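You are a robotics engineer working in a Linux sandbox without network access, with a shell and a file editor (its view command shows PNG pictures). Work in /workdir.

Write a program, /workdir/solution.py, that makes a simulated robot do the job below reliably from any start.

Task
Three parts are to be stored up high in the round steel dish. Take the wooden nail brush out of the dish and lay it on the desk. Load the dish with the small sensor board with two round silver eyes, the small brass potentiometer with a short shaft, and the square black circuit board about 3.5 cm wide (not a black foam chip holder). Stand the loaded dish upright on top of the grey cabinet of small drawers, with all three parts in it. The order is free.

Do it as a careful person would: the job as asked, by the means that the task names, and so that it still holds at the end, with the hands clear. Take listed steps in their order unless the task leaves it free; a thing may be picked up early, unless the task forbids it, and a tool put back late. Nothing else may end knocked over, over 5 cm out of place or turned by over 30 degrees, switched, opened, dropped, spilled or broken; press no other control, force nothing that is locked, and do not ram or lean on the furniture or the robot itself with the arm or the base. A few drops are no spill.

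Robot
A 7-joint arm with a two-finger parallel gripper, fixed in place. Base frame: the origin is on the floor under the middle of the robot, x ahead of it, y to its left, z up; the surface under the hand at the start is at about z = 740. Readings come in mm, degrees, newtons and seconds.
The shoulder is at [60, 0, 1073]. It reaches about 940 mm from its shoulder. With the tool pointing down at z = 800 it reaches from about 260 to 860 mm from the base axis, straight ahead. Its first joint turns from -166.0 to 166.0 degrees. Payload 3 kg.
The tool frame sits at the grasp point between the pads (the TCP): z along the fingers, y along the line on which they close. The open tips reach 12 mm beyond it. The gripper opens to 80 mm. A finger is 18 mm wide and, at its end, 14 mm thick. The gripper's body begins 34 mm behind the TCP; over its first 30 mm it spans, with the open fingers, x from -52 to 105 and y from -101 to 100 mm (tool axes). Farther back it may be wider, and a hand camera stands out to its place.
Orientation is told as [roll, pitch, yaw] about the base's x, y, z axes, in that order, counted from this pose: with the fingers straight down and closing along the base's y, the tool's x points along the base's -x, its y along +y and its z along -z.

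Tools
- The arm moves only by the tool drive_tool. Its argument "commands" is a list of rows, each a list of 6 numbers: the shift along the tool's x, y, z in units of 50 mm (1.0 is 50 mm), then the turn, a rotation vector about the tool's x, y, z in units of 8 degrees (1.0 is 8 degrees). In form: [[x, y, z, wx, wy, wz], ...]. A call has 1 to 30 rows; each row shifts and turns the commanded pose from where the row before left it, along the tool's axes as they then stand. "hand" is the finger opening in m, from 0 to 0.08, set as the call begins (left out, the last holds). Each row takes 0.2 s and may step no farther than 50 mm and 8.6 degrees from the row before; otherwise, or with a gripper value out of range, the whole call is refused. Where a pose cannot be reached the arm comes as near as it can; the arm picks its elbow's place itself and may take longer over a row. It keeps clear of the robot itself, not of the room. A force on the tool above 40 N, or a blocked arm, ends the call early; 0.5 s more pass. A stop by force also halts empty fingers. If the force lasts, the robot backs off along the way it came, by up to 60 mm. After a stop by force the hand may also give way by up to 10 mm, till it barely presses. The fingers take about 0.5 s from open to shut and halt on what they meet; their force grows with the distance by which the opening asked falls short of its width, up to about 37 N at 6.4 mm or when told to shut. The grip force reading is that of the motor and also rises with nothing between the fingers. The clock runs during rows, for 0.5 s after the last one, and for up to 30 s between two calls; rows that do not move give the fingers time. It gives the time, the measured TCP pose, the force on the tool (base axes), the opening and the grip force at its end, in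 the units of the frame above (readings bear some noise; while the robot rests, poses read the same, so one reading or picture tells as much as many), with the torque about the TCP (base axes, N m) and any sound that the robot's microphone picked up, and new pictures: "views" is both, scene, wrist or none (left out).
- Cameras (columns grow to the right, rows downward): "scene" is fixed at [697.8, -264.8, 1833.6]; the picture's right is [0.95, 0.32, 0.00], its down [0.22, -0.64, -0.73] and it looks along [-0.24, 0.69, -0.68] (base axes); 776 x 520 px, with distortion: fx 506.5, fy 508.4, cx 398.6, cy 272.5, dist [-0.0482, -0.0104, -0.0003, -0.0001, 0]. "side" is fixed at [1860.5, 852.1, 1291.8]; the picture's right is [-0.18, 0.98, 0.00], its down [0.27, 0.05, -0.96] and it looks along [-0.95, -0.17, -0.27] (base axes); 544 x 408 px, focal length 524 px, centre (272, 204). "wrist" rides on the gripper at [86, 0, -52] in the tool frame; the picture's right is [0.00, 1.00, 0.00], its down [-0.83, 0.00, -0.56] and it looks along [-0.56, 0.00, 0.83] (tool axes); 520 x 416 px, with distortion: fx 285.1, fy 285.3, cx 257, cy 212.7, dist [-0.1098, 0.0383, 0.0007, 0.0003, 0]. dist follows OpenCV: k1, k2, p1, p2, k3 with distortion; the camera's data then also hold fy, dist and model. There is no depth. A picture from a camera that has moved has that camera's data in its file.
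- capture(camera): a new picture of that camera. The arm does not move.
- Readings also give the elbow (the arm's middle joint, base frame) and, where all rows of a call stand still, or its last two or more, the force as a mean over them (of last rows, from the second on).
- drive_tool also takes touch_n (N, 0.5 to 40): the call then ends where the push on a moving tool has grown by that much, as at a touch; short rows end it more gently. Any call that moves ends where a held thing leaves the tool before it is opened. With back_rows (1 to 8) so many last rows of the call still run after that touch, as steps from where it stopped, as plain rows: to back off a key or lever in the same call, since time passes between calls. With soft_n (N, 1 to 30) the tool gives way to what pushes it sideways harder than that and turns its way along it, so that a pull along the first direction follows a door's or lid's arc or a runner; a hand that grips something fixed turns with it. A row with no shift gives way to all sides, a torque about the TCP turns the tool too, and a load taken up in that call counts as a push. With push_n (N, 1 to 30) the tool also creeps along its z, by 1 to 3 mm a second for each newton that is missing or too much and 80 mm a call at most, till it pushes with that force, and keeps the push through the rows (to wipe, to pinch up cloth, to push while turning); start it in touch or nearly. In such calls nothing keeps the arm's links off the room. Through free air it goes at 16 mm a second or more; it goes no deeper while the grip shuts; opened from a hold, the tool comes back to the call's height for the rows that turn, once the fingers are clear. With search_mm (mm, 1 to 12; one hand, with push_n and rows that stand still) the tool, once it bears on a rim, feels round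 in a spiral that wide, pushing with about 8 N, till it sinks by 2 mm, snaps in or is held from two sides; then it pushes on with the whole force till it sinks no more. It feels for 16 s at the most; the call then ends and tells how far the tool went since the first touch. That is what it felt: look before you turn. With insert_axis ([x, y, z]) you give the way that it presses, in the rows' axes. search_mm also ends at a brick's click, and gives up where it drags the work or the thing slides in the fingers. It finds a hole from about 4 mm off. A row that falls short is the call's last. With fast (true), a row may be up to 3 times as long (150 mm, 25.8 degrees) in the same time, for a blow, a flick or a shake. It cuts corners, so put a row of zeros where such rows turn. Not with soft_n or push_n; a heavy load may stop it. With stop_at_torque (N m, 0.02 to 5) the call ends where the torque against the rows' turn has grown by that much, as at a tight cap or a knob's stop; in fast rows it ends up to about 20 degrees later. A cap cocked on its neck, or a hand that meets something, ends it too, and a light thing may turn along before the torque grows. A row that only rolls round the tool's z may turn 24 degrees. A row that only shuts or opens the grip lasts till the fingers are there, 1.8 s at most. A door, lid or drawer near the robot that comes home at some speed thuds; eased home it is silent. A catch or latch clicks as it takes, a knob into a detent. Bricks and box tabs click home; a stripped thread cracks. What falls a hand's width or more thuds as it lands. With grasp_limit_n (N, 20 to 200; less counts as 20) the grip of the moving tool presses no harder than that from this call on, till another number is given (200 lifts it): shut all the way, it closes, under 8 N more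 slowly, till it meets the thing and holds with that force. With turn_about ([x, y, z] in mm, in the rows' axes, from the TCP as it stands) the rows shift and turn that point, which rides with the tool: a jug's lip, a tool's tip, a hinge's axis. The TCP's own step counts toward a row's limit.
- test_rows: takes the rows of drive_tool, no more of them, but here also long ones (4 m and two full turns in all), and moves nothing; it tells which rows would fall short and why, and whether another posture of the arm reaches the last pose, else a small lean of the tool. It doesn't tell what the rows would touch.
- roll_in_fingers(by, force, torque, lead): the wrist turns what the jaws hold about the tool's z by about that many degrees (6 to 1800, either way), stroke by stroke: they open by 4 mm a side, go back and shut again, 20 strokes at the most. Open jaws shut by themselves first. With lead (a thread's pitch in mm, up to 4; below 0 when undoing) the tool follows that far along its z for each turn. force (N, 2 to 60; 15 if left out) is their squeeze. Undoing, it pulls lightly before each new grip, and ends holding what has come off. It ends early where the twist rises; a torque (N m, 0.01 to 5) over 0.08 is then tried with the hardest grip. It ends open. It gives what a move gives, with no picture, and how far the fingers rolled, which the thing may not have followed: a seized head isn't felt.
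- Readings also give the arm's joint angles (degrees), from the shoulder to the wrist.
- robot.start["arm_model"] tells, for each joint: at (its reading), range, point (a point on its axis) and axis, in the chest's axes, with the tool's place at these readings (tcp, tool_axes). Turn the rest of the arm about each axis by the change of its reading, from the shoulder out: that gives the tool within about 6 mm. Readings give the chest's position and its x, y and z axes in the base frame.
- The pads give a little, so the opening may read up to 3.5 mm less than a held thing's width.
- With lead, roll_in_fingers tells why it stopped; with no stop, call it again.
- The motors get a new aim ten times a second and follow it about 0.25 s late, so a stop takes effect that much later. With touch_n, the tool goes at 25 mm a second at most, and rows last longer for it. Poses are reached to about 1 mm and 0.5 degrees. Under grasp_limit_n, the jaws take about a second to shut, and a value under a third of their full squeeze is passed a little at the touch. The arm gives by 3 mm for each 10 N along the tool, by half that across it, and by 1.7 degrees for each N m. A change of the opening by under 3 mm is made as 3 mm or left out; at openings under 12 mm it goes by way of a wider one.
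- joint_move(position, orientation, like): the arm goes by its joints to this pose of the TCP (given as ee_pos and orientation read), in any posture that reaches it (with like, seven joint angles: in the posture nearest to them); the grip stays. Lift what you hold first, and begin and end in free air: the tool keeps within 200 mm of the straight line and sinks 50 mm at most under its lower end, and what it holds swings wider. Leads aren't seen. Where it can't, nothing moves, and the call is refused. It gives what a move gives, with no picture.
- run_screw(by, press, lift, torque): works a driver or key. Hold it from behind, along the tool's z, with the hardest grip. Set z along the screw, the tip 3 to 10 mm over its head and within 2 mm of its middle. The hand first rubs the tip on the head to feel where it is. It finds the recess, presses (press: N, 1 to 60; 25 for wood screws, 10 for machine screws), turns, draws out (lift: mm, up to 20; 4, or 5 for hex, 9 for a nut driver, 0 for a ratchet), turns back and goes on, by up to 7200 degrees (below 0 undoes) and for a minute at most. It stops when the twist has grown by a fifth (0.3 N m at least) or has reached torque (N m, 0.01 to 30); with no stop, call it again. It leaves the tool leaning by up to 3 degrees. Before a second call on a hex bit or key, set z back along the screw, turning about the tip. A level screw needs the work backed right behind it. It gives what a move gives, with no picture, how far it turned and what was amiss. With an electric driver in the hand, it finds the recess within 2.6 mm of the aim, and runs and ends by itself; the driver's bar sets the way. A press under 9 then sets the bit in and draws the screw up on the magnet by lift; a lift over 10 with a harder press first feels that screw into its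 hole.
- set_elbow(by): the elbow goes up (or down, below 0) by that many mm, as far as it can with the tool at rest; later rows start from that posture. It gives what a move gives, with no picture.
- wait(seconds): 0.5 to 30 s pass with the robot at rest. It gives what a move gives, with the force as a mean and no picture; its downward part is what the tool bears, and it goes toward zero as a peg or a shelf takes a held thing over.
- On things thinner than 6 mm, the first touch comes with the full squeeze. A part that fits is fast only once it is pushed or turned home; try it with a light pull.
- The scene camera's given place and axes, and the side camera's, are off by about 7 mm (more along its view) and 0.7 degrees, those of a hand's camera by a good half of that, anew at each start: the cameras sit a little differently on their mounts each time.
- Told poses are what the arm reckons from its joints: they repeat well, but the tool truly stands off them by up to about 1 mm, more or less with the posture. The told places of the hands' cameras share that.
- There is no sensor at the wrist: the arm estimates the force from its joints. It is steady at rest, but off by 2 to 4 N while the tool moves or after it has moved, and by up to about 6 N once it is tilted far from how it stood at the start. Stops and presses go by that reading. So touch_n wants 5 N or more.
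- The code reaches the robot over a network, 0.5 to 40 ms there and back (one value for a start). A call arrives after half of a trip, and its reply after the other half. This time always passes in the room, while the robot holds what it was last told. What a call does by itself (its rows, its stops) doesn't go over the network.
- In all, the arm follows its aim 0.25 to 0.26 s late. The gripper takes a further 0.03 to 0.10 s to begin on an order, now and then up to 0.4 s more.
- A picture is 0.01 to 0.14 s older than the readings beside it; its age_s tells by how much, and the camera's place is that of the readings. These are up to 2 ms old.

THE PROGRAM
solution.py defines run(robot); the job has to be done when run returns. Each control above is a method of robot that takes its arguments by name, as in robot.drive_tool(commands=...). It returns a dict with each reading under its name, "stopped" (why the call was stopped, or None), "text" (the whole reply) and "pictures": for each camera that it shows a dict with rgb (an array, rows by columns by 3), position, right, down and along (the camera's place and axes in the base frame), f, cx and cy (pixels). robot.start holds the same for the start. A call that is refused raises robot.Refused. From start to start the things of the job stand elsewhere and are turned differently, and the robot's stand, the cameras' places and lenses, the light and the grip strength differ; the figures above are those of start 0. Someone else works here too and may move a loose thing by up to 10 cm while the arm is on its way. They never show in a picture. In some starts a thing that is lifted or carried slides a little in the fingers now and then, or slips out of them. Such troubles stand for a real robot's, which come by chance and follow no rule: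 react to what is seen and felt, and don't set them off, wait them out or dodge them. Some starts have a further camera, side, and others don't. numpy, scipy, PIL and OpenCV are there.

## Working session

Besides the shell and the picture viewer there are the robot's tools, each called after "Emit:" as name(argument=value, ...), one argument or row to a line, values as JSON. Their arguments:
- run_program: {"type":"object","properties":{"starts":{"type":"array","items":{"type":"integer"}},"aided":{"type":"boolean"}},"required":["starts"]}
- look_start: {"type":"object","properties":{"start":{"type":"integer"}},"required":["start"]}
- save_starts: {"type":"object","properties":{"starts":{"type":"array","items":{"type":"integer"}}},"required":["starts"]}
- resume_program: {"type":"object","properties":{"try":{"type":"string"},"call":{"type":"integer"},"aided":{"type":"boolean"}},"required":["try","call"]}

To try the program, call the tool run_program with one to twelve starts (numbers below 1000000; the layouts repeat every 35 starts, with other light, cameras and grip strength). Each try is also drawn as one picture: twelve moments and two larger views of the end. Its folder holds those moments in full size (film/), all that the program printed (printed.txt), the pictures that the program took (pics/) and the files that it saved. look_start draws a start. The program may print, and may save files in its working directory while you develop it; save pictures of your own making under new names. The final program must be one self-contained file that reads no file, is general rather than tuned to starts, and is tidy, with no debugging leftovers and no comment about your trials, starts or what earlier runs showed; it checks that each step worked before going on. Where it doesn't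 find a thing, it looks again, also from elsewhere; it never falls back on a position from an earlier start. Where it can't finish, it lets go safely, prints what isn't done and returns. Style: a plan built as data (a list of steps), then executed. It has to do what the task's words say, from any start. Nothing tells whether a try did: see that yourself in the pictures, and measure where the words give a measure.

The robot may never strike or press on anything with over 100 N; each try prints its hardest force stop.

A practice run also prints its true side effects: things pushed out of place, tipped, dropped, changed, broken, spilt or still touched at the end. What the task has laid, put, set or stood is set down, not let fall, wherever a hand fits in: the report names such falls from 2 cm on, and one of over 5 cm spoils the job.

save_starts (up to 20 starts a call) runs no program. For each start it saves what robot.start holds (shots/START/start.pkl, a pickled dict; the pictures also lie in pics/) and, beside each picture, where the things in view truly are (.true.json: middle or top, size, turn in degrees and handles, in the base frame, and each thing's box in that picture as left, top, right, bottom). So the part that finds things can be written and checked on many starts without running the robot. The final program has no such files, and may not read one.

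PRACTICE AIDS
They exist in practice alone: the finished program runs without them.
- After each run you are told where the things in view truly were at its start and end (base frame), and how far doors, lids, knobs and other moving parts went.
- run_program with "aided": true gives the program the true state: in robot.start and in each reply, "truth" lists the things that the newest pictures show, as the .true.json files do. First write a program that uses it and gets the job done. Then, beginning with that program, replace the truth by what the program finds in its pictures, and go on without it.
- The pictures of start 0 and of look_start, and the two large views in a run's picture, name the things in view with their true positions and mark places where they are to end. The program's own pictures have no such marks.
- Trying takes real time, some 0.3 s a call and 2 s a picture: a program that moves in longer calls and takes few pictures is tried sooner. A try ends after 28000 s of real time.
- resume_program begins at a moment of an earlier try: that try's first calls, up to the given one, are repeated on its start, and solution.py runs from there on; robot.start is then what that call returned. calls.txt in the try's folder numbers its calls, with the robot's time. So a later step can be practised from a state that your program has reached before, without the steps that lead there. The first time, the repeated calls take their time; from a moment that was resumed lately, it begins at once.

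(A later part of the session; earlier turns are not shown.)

View /workdir/runs/045_start168/film.png

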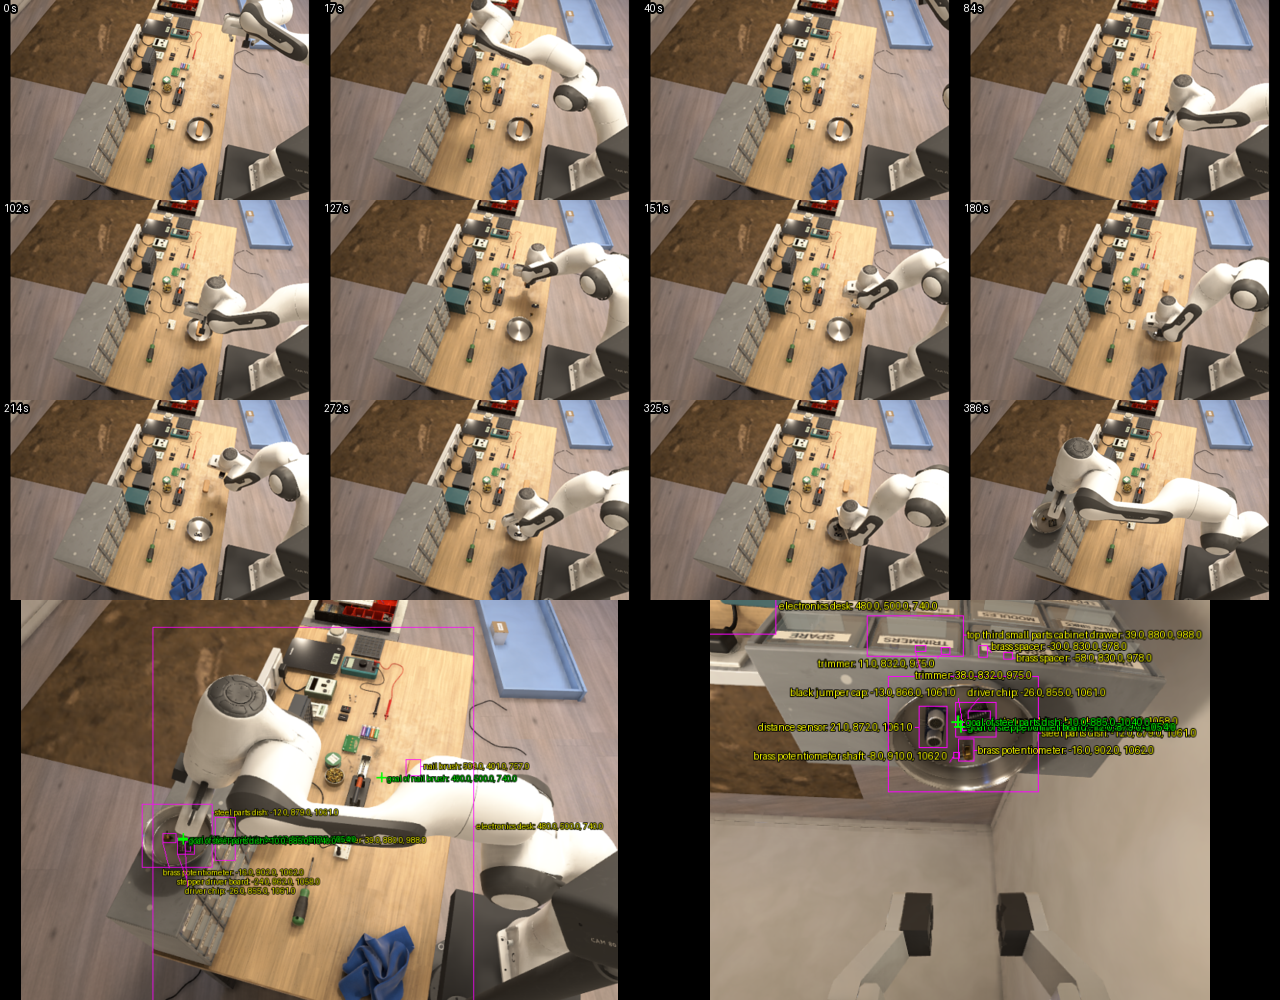

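Emit:
run_program(
  starts=[171,172,173,174,175,176],
)

```text
start 171: the program ran to its end; ended at 566 s after 397 calls; force stops 0; side effects: none; picture: runs/046_start171/film.png
truly, at the start (base frame, mm): nail brush middle [250.0, 390.0, 771.0], turned 0.0 degrees; electronics desk top [530.0, 500.0, 740.0], turned 0.0 degrees; distance sensor middle [628.0, 397.0, 747.0], turned 180.0 degrees; parts dish top [250.0, 390.0, 754.0], turned 0.0 degrees; brass potentiometer middle [549.0, 335.0, 748.0], turned 37.0 degrees; stepper driver board middle [733.0, 380.0, 744.0], turned -5.0 degrees; steel parts dish middle [250.0, 390.0, 761.0], turned 0.0 degrees; small parts cabinet top top [40.0, 885.0, 1040.0], turned 0.0 degrees
truly, at the end (base frame, mm): nail brush middle [491.0, 413.0, 757.0], turned -5.0 degrees; electronics desk top [530.0, 500.0, 740.0], turned 0.0 degrees; distance sensor middle [28.0, 863.0, 1061.0], turned -142.0 degrees; parts dish top [41.0, 880.0, 1054.0], turned 138.0 degrees; brass potentiometer middle [17.0, 880.0, 1062.0], turned -44.0 degrees; stepper driver board middle [11.0, 908.0, 1058.0], turned -44.0 degrees; steel parts dish middle [41.0, 880.0, 1061.0], turned 138.0 degrees; small parts cabinet top top [40.0, 885.0, 1040.0], turned 0.0 degrees; brass potentiometer shaft middle [28.0, 876.0, 1058.0], turned to -0.0 degrees (shut 0.0, open 300.0); driver chip middle [4.0, 907.0, 1061.0], turned -44.0 degrees; brass spacer middle [20.0, 830.0, 978.0], turned -6.0 degrees; trimmer middle [61.0, 832.0, 975.0], turned -10.0 degrees; brass spacer middle [-8.0, 830.0, 978.0], turned 0.0 degrees; trimmer middle [88.0, 832.0, 975.0], turned 8.0 degrees; top third small parts cabinet drawer middle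 [89.0, 880.0, 988.0], slid to 0.0 (shut 0.0, open 125.0); top second small parts cabinet drawer middle [-8.0, 880.0, 988.0], slid to 0.0 (shut 0.0, open 125.0)
truly, parts that move: top second small parts cabinet drawer slides from 0 (shut) to 125 (open) mm: 0 at the start, 0 to 0 on the way, 0 at the end; top left small parts cabinet drawer slides from 0 (shut) to 125 (open) mm: 0 at the start, 0 to 0 on the way, 0 at the end; top third small parts cabinet drawer slides from 0 (shut) to 125 (open) mm: 0 at the start, 0 to 0 on the way, 0 at the end; second second small parts cabinet drawer slides from 0 (shut) to 125 (open) mm: 0 at the start, 0 to 0 on the way, 0 at the end; second left small parts cabinet drawer slides from 0 (shut) to 125 (open) mm: 0 at the start, 0 to 0 on the way, 0 at the end; second third small parts cabinet drawer slides from 0 (shut) to 125 (open) mm: 0 at the start, 0 to 0 on the way, 0 at the end; top right small parts cabinet drawer slides from 0 (shut) to 125 (open) mm: 0 at the start, 0 to 0 on the way, 0 at the end; third second small parts cabinet drawer slides from 0 (shut) to 125 (open) mm: 0 at the start, 0 to 0 on the way, 0 at the end
Trying to put the black board in the dish: it slipped out of the fingers.
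Trying to put the black board in the dish: the hand met something over the black board.
Trying to stand the dish on the cabinet: it slipped out of the fingers.
Done: the brush lies on the desk and the loaded dish stands on the cabinet.

start 172: the program ran to its end; ended at 375 s after 216 calls; force stops 0; side effects: none; picture: runs/046_start172/film.png
truly, at the start (base frame, mm): nail brush middle [810.0, -300.0, 771.0], turned 90.0 degrees; electronics desk top [700.0, -20.0, 740.0], turned 90.0 degrees; distance sensor middle [673.0, -227.0, 747.0], turned 62.0 degrees; parts dish top [810.0, -300.0, 754.0], turned 90.0 degrees; brass potentiometer middle [820.0, -34.0, 748.0], turned -105.0 degrees; stepper driver board middle [763.0, -162.0, 744.0], turned -83.0 degrees; steel parts dish middle [810.0, -300.0, 761.0], turned 90.0 degrees; small parts cabinet top top [315.0, -510.0, 1040.0], turned 90.0 degrees
truly, at the end (base frame, mm): nail brush middle [821.0, 111.0, 757.0], turned 90.0 degrees; electronics desk top [700.0, -20.0, 740.0], turned 90.0 degrees; distance sensor middle [302.0, -503.0, 1061.0], turned -63.0 degrees; parts dish top [319.0, -509.0, 1054.0], turned -36.0 degrees; brass potentiometer middle [300.0, -551.0, 1062.0], turned 106.0 degrees; stepper driver board middle [354.0, -502.0, 1058.0], turned -170.0 degrees; steel parts dish middle [319.0, -509.0, 1061.0], turned -36.0 degrees; small parts cabinet top top [315.0, -510.0, 1040.0], turned 90.0 degrees; brass potentiometer shaft middle [301.0, -540.0, 1062.0], turned to 0.0 degrees (shut 0.0, open 300.0); driver chip middle [357.0, -495.0, 1061.0], turned -170.0 degrees; top third small parts cabinet drawer middle [320.0, -461.0, 988.0], slid to 0.0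 (shut 0.0, open 125.0); top second small parts cabinet drawer middle [320.0, -558.0, 988.0], slid to 0.0 (shut 0.0, open 125.0); top right small parts cabinet drawer middle [320.0, -364.0, 988.0], slid to 0.0 (shut 0.0, open 125.0); top left small parts cabinet drawer middle [320.0, -655.0, 988.0], slid to 0.0 (shut 0.0, open 125.0); spare relay middle [369.0, -627.0, 978.0], turned 84.0 degrees; spare relay middle [369.0, -656.0, 978.0], turned 97.0 degrees
truly, parts that move: meter dial turns from 0 (shut) to 270 (open) degrees: 0 at the start, 0 to 0 on the way, 0 at the end; test key slides from 0 (shut) to 2 (open) mm: -0 at the start, -0 to -0 on the way, -0 at the end; fan rotor turns from 0 (shut) to 360 (open) degrees: 0 at the start, 0 to 0 on the way, 0 at the end; top right small parts cabinet drawer slides from 0 (shut) to 125 (open) mm: 0 at the start, 0 to 0 on the way, 0 at the end; top third small parts cabinet drawer slides from 0 (shut) to 125 (open) mm: 0 at the start, 0 to 0 on the way, 0 at the end; second right small parts cabinet drawer slides from 0 (shut) to 125 (open) mm: 0 at the start, 0 to 0 on the way, 0 at the end; top second small parts cabinet drawer slides from 0 (shut) to 125 (open) mm: 0 at the start, 0 to 0 on the way, 0 at the end; top left small parts cabinet drawer slides from 0 (shut) to 125 (open) mm: 0 at the start, 0 to 0 on the way, 0 at the end
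Done: the brush lies on the desk and the loaded dish stands on the cabinet.

start 173: the program ran to its end; ended at 329 s after 190 calls; force stops 0; side effects: none; picture: runs/046_start173/film.png
truly, at the start (base frame, mm): nail brush middle [300.0, 390.0, 771.0], turned 0.0 degrees; electronics desk top [580.0, 500.0, 740.0], turned 0.0 degrees; distance sensor middle [558.0, 334.0, 747.0], turned 73.0 degrees; parts dish top [300.0, 390.0, 754.0], turned 0.0 degrees; brass potentiometer middle [613.0, 408.0, 748.0], turned -173.0 degrees; stepper driver board middle [733.0, 322.0, 744.0], turned -80.0 degrees; steel parts dish middle [300.0, 390.0, 761.0], turned 0.0 degrees; small parts cabinet top top [90.0, 885.0, 1040.0], turned 0.0 degrees
truly, at the end (base frame, mm): nail brush middle [482.0, 422.0, 757.0], turned 40.0 degrees; electronics desk top [580.0, 500.0, 740.0], turned 0.0 degrees; distance sensor middle [97.0, 874.0, 1061.0], turned -87.0 degrees; parts dish top [85.0, 878.0, 1054.0], turned 163.0 degrees; brass potentiometer middle [83.0, 902.0, 1062.0], turned -10.0 degrees; stepper driver board middle [61.0, 872.0, 1058.0], turned 2.0 degrees; steel parts dish middle [85.0, 878.0, 1061.0], turned 163.0 degrees; small parts cabinet top top [90.0, 885.0, 1040.0], turned 0.0 degrees; driver chip middle [57.0, 866.0, 1061.0], turned 2.0 degrees; brass potentiometer shaft middle [95.0, 905.0, 1062.0], turned to 0.0 degrees (shut 0.0, open 300.0); brass spacer middle [70.0, 830.0, 978.0], turned -6.0 degrees; brass spacer middle [42.0, 830.0, 978.0], turned 0.0 degrees; trimmer middle [111.0, 832.0, 975.0], turned -10.0 degrees; top second small parts cabinet drawer middle [42.0, 880.0, 988.0], slid to 0.0 (shut 0.0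, open 125.0); trimmer middle [138.0, 832.0, 975.0], turned 8.0 degrees; top third small parts cabinet drawer middle [139.0, 880.0, 988.0], slid to 0.0 (shut 0.0, open 125.0)
truly, parts that move: top second small parts cabinet drawer slides from 0 (shut) to 125 (open) mm: 0 at the start, 0 to 0 on the way, 0 at the end; top third small parts cabinet drawer slides from 0 (shut) to 125 (open) mm: 0 at the start, 0 to 0 on the way, 0 at the end; top left small parts cabinet drawer slides from 0 (shut) to 125 (open) mm: 0 at the start, 0 to 0 on the way, 0 at the end; top right small parts cabinet drawer slides from 0 (shut) to 125 (open) mm: 0 at the start, 0 to 0 on the way, 0 at the end; second second small parts cabinet drawer slides from 0 (shut) to 125 (open) mm: 0 at the start, 0 to 0 on the way, 0 at the end; second third small parts cabinet drawer slides from 0 (shut) to 125 (open) mm: 0 at the start, 0 to 0 on the way, 0 at the end; second right small parts cabinet drawer slides from 0 (shut) to 125 (open) mm: 0 at the start, 0 to 0 on the way, 0 at the end; voltage dial turns from 0 (shut) to 270 (open) degrees: 0 at the start, 0 to 0 on the way, 0 at the end
Trying to put the sensor board in the dish: it slipped out of the fingers.
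Done: the brush lies on the desk and the loaded dish stands on the cabinet.

start 174: the program ran to its end; ended at 402 s after 267 calls; force stops 0; side effects: none; picture: runs/046_start174/film.png
truly, at the start (base frame, mm): nail brush middle [200.0, 390.0, 771.0], turned 0.0 degrees; electronics desk top [480.0, 500.0, 740.0], turned 0.0 degrees; distance sensor middle [565.0, 539.0, 747.0], turned -49.0 degrees; parts dish top [200.0, 390.0, 754.0], turned 0.0 degrees; brass potentiometer middle [431.0, 481.0, 748.0], turned 60.0 degrees; stepper driver board middle [347.0, 395.0, 744.0], turned 112.0 degrees; steel parts dish middle [200.0, 390.0, 761.0], turned 0.0 degrees; small parts cabinet top top [-10.0, 885.0, 1040.0], turned 0.0 degrees
truly, at the end (base frame, mm): nail brush middle [505.0, 376.0, 757.0], turned 0.0 degrees; electronics desk top [480.0, 500.0, 740.0], turned 0.0 degrees; distance sensor middle [-42.0, 888.0, 1061.0], turned -125.0 degrees; parts dish top [-15.0, 878.0, 1054.0], turned 164.0 degrees; brass potentiometer middle [-2.0, 902.0, 1062.0], turned 178.0 degrees; stepper driver board middle [1.0, 868.0, 1058.0], turned -44.0 degrees; steel parts dish middle [-15.0, 878.0, 1061.0], turned 164.0 degrees; small parts cabinet top top [-10.0, 885.0, 1040.0], turned 0.0 degrees; black jumper cap middle [8.0, 859.0, 1061.0], turned -44.0 degrees; driver chip middle [-7.0, 867.0, 1061.0], turned -44.0 degrees; brass potentiometer shaft middle [-13.0, 907.0, 1062.0], turned to 0.0 degrees (shut 0.0, open 300.0); brass spacer middle [-30.0, 830.0, 978.0], turned -6.0 degrees; trimmer middle [11.0, 832.0, 975.0], turned -10.0 degrees; brass spacer middle [-58.0, 830.0, 978.0], turned 0.0 degrees; trimmer middle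 [38.0, 832.0, 975.0], turned 8.0 degrees; top third small parts cabinet drawer middle [39.0, 880.0, 988.0], slid to 0.0 (shut 0.0, open 125.0)
truly, parts that move: top second small parts cabinet drawer slides from 0 (shut) to 125 (open) mm: 0 at the start, 0 to 0 on the way, 0 at the end; top third small parts cabinet drawer slides from 0 (shut) to 125 (open) mm: 0 at the start, 0 to 0 on the way, 0 at the end; second second small parts cabinet drawer slides from 0 (shut) to 125 (open) mm: 0 at the start, 0 to 0 on the way, 0 at the end; second left small parts cabinet drawer slides from 0 (shut) to 125 (open) mm: 0 at the start, 0 to 0 on the way, 0 at the end; second third small parts cabinet drawer slides from 0 (shut) to 125 (open) mm: 0 at the start, 0 to 0 on the way, 0 at the end; top right small parts cabinet drawer slides from 0 (shut) to 125 (open) mm: 0 at the start, 0 to 0 on the way, 0 at the end; third second small parts cabinet drawer slides from 0 (shut) to 125 (open) mm: 0 at the start, 0 to 0 on the way, 0 at the end; top left small parts cabinet drawer slides from 0 (shut) to 125 (open) mm: 0 at the start, 0 to 0 on the way, 0 at the end
Trying to put the sensor board in the dish: the sensor board is no longer where it was.
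Trying to put the potentiometer in the dish: it slipped out of the fingers.
Done: the brush lies on the desk and the loaded dish stands on the cabinet.

start 175: the program ran to its end; ended at 324 s after 187 calls; force stops 0; side effects: none; picture: runs/046_start175/film.png
truly, at the start (base frame, mm): nail brush middle [200.0, 390.0, 771.0], turned 0.0 degrees; electronics desk top [480.0, 500.0, 740.0], turned 0.0 degrees; distance sensor middle [290.0, 268.0, 747.0], turned 26.0 degrees; parts dish top [200.0, 390.0, 754.0], turned 0.0 degrees; brass potentiometer middle [575.0, 391.0, 748.0], turned -44.0 degrees; stepper driver board middle [607.0, 328.0, 744.0], turned 161.0 degrees; steel parts dish middle [200.0, 390.0, 761.0], turned 0.0 degrees; small parts cabinet top top [-10.0, 885.0, 1040.0], turned 0.0 degrees
truly, at the end (base frame, mm): nail brush middle [438.0, 376.0, 757.0], turned 0.0 degrees; electronics desk top [480.0, 500.0, 740.0], turned 0.0 degrees; distance sensor middle [25.0, 865.0, 1061.0], turned 73.0 degrees; parts dish top [-4.0, 875.0, 1054.0], turned 94.0 degrees; brass potentiometer middle [-5.0, 914.0, 1062.0], turned -169.0 degrees; stepper driver board middle [-24.0, 870.0, 1058.0], turned 9.0 degrees; steel parts dish middle [-4.0, 875.0, 1061.0], turned 94.0 degrees; small parts cabinet top top [-10.0, 885.0, 1040.0], turned 0.0 degrees; driver chip middle [-27.0, 863.0, 1061.0], turned 9.0 degrees; brass potentiometer shaft middle [-14.0, 907.0, 1058.0], turned to 0.0 degrees (shut 0.0, open 300.0); brass spacer middle [-30.0, 830.0, 978.0], turned -6.0 degrees; trimmer middle [11.0, 832.0, 975.0], turned -10.0 degrees; trimmer middle [38.0, 832.0, 975.0], turned 8.0 degrees; brass spacer middle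 [-58.0, 830.0, 978.0], turned 0.0 degrees; top third small parts cabinet drawer middle [39.0, 880.0, 988.0], slid to 0.0 (shut 0.0, open 125.0); top second small parts cabinet drawer middle [-58.0, 880.0, 988.0], slid to 0.0 (shut 0.0, open 125.0)
truly, parts that move: top third small parts cabinet drawer slides from 0 (shut) to 125 (open) mm: 0 at the start, 0 to 0 on the way, 0 at the end; top second small parts cabinet drawer slides from 0 (shut) to 125 (open) mm: 0 at the start, 0 to 0 on the way, 0 at the end; top right small parts cabinet drawer slides from 0 (shut) to 125 (open) mm: 0 at the start, 0 to 0 on the way, 0 at the end; second right small parts cabinet drawer slides from 0 (shut) to 125 (open) mm: 0 at the start, 0 to 0 on the way, 0 at the end; second third small parts cabinet drawer slides from 0 (shut) to 125 (open) mm: 0 at the start, 0 to 0 on the way, 0 at the end; fan rotor turns from 0 (shut) to 360 (open) degrees: 0 at the start, 0 to 0 on the way, 0 at the end; top left small parts cabinet drawer slides from 0 (shut) to 125 (open) mm: 0 at the start, 0 to 0 on the way, 0 at the end; brass potentiometer shaft turns from 0 (shut) to 300 (open) degrees: 0 at the start, 0 to 0 on the way, 0 at the end
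Done: the brush lies on the desk and the loaded dish stands on the cabinet.

start 176: the program ran to its end; ended at 344 s after 197 calls; force stops 0; side effects: none; picture: runs/046_start176/film.png
truly, at the start (base frame, mm): nail brush middle [300.0, 390.0, 771.0], turned 0.0 degrees; electronics desk top [580.0, 500.0, 740.0], turned 0.0 degrees; distance sensor middle [666.0, 476.0, 747.0], turned -117.0 degrees; parts dish top [300.0, 390.0, 754.0], turned 0.0 degrees; brass potentiometer middle [475.0, 293.0, 748.0], turned 39.0 degrees; stepper driver board middle [830.0, 328.0, 744.0], turned -173.0 degrees; steel parts dish middle [300.0, 390.0, 761.0], turned 0.0 degrees; small parts cabinet top top [90.0, 885.0, 1040.0], turned 0.0 degrees
truly, at the end (base frame, mm): nail brush middle [558.0, 400.0, 757.0], turned 0.0 degrees; electronics desk top [580.0, 500.0, 740.0], turned 0.0 degrees; distance sensor middle [95.0, 911.0, 1061.0], turned 176.0 degrees; parts dish top [90.0, 882.0, 1054.0], turned -77.0 degrees; brass potentiometer middle [126.0, 859.0, 1062.0], turned 62.0 degrees; stepper driver board middle [70.0, 865.0, 1058.0], turned 49.0 degrees; steel parts dish middle [90.0, 882.0, 1061.0], turned -77.0 degrees; small parts cabinet top top [90.0, 885.0, 1040.0], turned 0.0 degrees; driver chip middle [72.0, 858.0, 1061.0], turned 49.0 degrees; black jumper cap middle [79.0, 873.0, 1061.0], turned 49.0 degrees; brass spacer middle [70.0, 830.0, 978.0], turned -6.0 degrees; brass spacer middle [42.0, 830.0, 978.0], turned 0.0 degrees; trimmer middle [111.0, 832.0, 975.0], turned -10.0 degrees; top second small parts cabinet drawer middle [42.0, 880.0, 988.0], slid to 0.0 (shut 0.0, open 125.0); top third small parts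 cabinet drawer middle [139.0, 880.0, 988.0], slid to 0.0 (shut 0.0, open 125.0); trimmer middle [138.0, 832.0, 975.0], turned 8.0 degrees
truly, parts that move: top left small parts cabinet drawer slides from 0 (shut) to 125 (open) mm: 0 at the start, 0 to 0 on the way, 0 at the end; top second small parts cabinet drawer slides from 0 (shut) to 125 (open) mm: 0 at the start, 0 to 0 on the way, 0 at the end; top third small parts cabinet drawer slides from 0 (shut) to 125 (open) mm: 0 at the start, 0 to 0 on the way, 0 at the end; second left small parts cabinet drawer slides from 0 (shut) to 125 (open) mm: 0 at the start, 0 to 0 on the way, 0 at the end; second second small parts cabinet drawer slides from 0 (shut) to 125 (open) mm: 0 at the start, 0 to 0 on the way, 0 at the end; top right small parts cabinet drawer slides from 0 (shut) to 125 (open) mm: 0 at the start, 0 to 0 on the way, 0 at the end; second right small parts cabinet drawer slides from 0 (shut) to 125 (open) mm: 0 at the start, 0 to 0 on the way, 0 at the end; second third small parts cabinet drawer slides from 0 (shut) to 125 (open) mm: 0 at the start, 0 to 0 on the way, 0 at the end
Trying to put the sensor board in the dish: the sensor board is no longer where it was.
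Done: the brush lies on the desk and the loaded dish stands on the cabinet.
```

View /workdir/runs/046_start171/film.png

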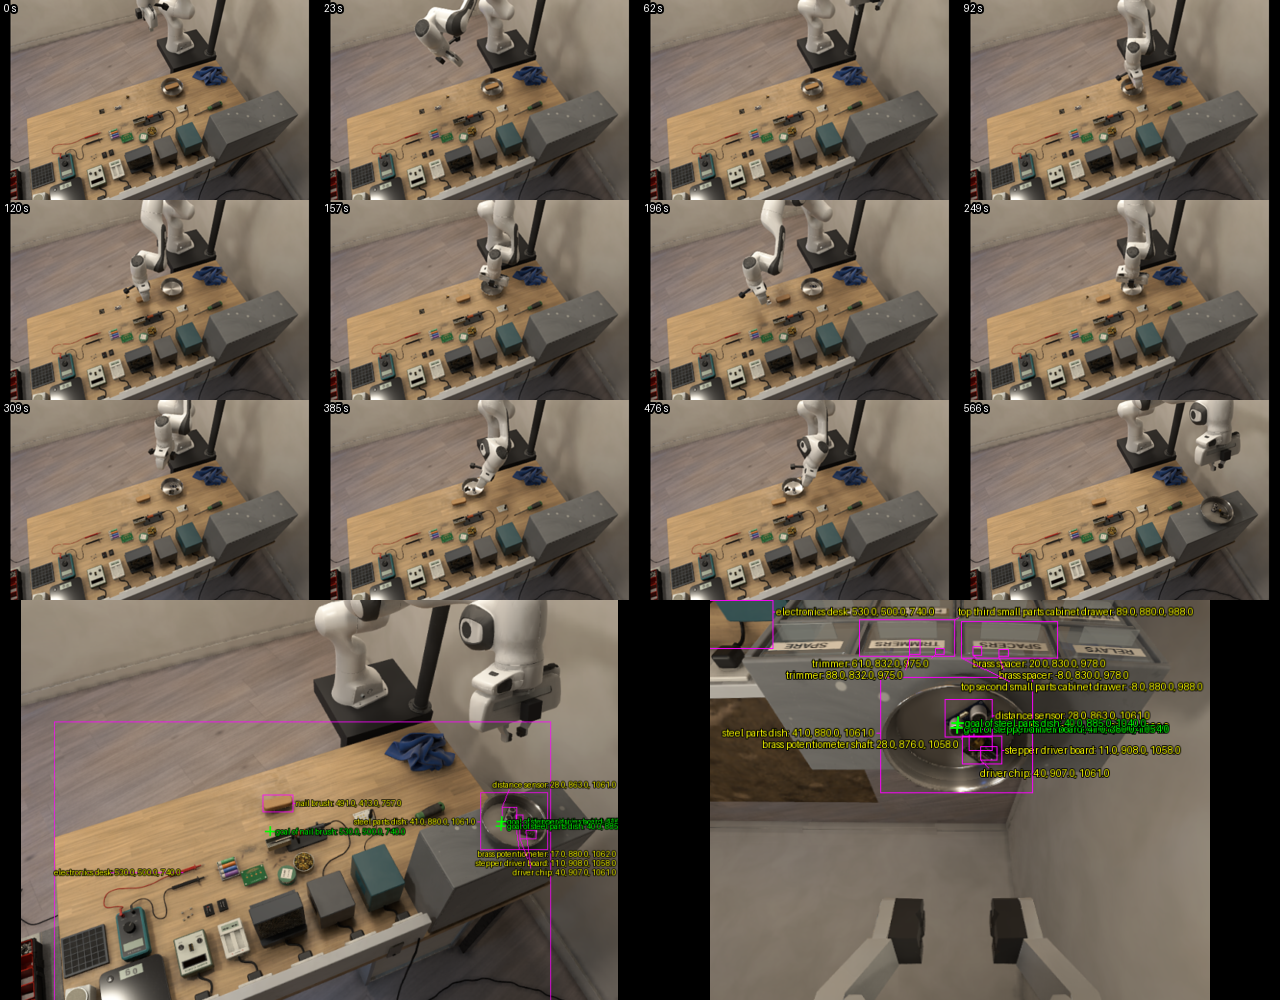

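```bash
cd /workdir && md5sum solution.py; ls runs/046_start171; for d in runs/045_start* runs/046_start*; do echo "$d: $(tr '\n' '|' < $d/printed.txt)"; done; grep -n -i -E "left the tool|touch|thud" runs/046_start171/calls.txt | cut -c1-220 | tail -30; python3 - <<'E'
import numpy as np
rows={165:((44,880),(40,885),[(68,870),(42,917),(18,867)]),166:((667,-577),(668,-583),[(673,-558),(687,-599),(648,-588)]),
167:((-7,885),(-10,885),[(-19,881),(28,860),(14,905)]),168:((-12,879),(-10,885),[(21,872),(-16,902),(-24,862)]),
169:((-15,878),(-10,885),[(-33,857),(17,873),(-13,897)]),170:((-7,878),(-10,885),[(-26,886),(-12,839),(24,879)]),
171:((41,880),(40,885),[(28,863),(17,880),(11,908)]),172:((319,-509),(315,-510),[(302,-503),(300,-551),(354,-502)]),
173:((85,878),(90,885),[(97,874),(83,902),(61,872)]),174:((-15,878),(-10,885),[(-42,888),(-2,902),(1,868)]),
175:((-4,875),(-10,885),[(25,865),(-5,914),(-24,870)]),176:((90,882),(90,885),[(95,911),(126,859),(70,865)])}
for s,(d,c,p) in rows.items():
    d=np.array(d);print(s,'dish off cabinet middle %.0f mm'%np.linalg.norm(d-c),'farthest part from dish middle %.0f mm'%max(np.linalg.norm(d-q) for q in p))
E
```

```text
3fdcf73878b6d477f571de79c94fe01c  solution.py
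calls.txt
film
film.png
pics
printed.txt
solution.py
runs/045_start165: Done: the brush lies on the desk and the loaded dish stands on the cabinet.|
runs/045_start166: Done: the brush lies on the desk and the loaded dish stands on the cabinet.|
runs/045_start167: Done: the brush lies on the desk and the loaded dish stands on the cabinet.|
runs/045_start168: Trying to lay the nail brush on the desk: it slipped out of the fingers.|Trying to put the black board in the dish: it slipped out of the fingers.|Done: the brush lies on the desk and the loaded dish stands on the cabinet.|
runs/045_start169: Done: the brush lies on the desk and the loaded dish stands on the cabinet.|
runs/045_start170: Trying to put the sensor board in the dish: the sensor board is no longer where it was.|Trying to put the black board in the dish: it slipped out of the fingers.|Done: the brush lies on the desk and the loaded dish stands on the cabinet.|
runs/046_start171: Trying to put the black board in the dish: it slipped out of the fingers.|Trying to put the black board in the dish: the hand met something over the black board.|Trying to stand the dish on the cabinet: it slipped out of the fingers.|Done: the brush lies on the desk and the loaded dish stands on the cabinet.|
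runs/046_start172: Done: the brush lies on the desk and the loaded dish stands on the cabinet.|
runs/046_start173: Trying to put the sensor board in the dish: it slipped out of the fingers.|Done: the brush lies on the desk and the loaded dish stands on the cabinet.|
runs/046_start174: Trying to put the sensor board in the dish: the sensor board is no longer where it was.|Trying to put the potentiometer in the dish: it slipped out of the fingers.|Done: the brush lies on the desk and the loaded dish stands on the cabinet.|
runs/046_start175: Done: the brush lies on the desk and the loaded dish stands on the cabinet.|
runs/046_start176: Trying to put the sensor board in the dish: the sensor board is no longer where it was.|Done: the brush lies on the desk and the loaded dish stands on the cabinet.|
165 dish off cabinet middle 6 mm farthest part from dish middle 37 mm
166 dish off cabinet middle 6 mm farthest part from dish middle 30 mm
167 dish off cabinet middle 3 mm farthest part from dish middle 43 mm
168 dish off cabinet middle 6 mm farthest part from dish middle 34 mm
169 dish off cabinet middle 9 mm farthest part from dish middle 32 mm
170 dish off cabinet middle 8 mm farthest part from dish middle 39 mm
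171 dish off cabinet middle 5 mm farthest part from dish middle 41 mm
172 dish off cabinet middle 4 mm farthest part from dish middle 46 mm
173 dish off cabinet middle 9 mm farthest part from dish middle 25 mm
174 dish off cabinet middle 9 mm farthest part from dish middle 29 mm
175 dish off cabinet middle 12 mm farthest part from dish middle 39 mm
176 dish off cabinet middle 3 mm farthest part from dish middle 43 mm
```

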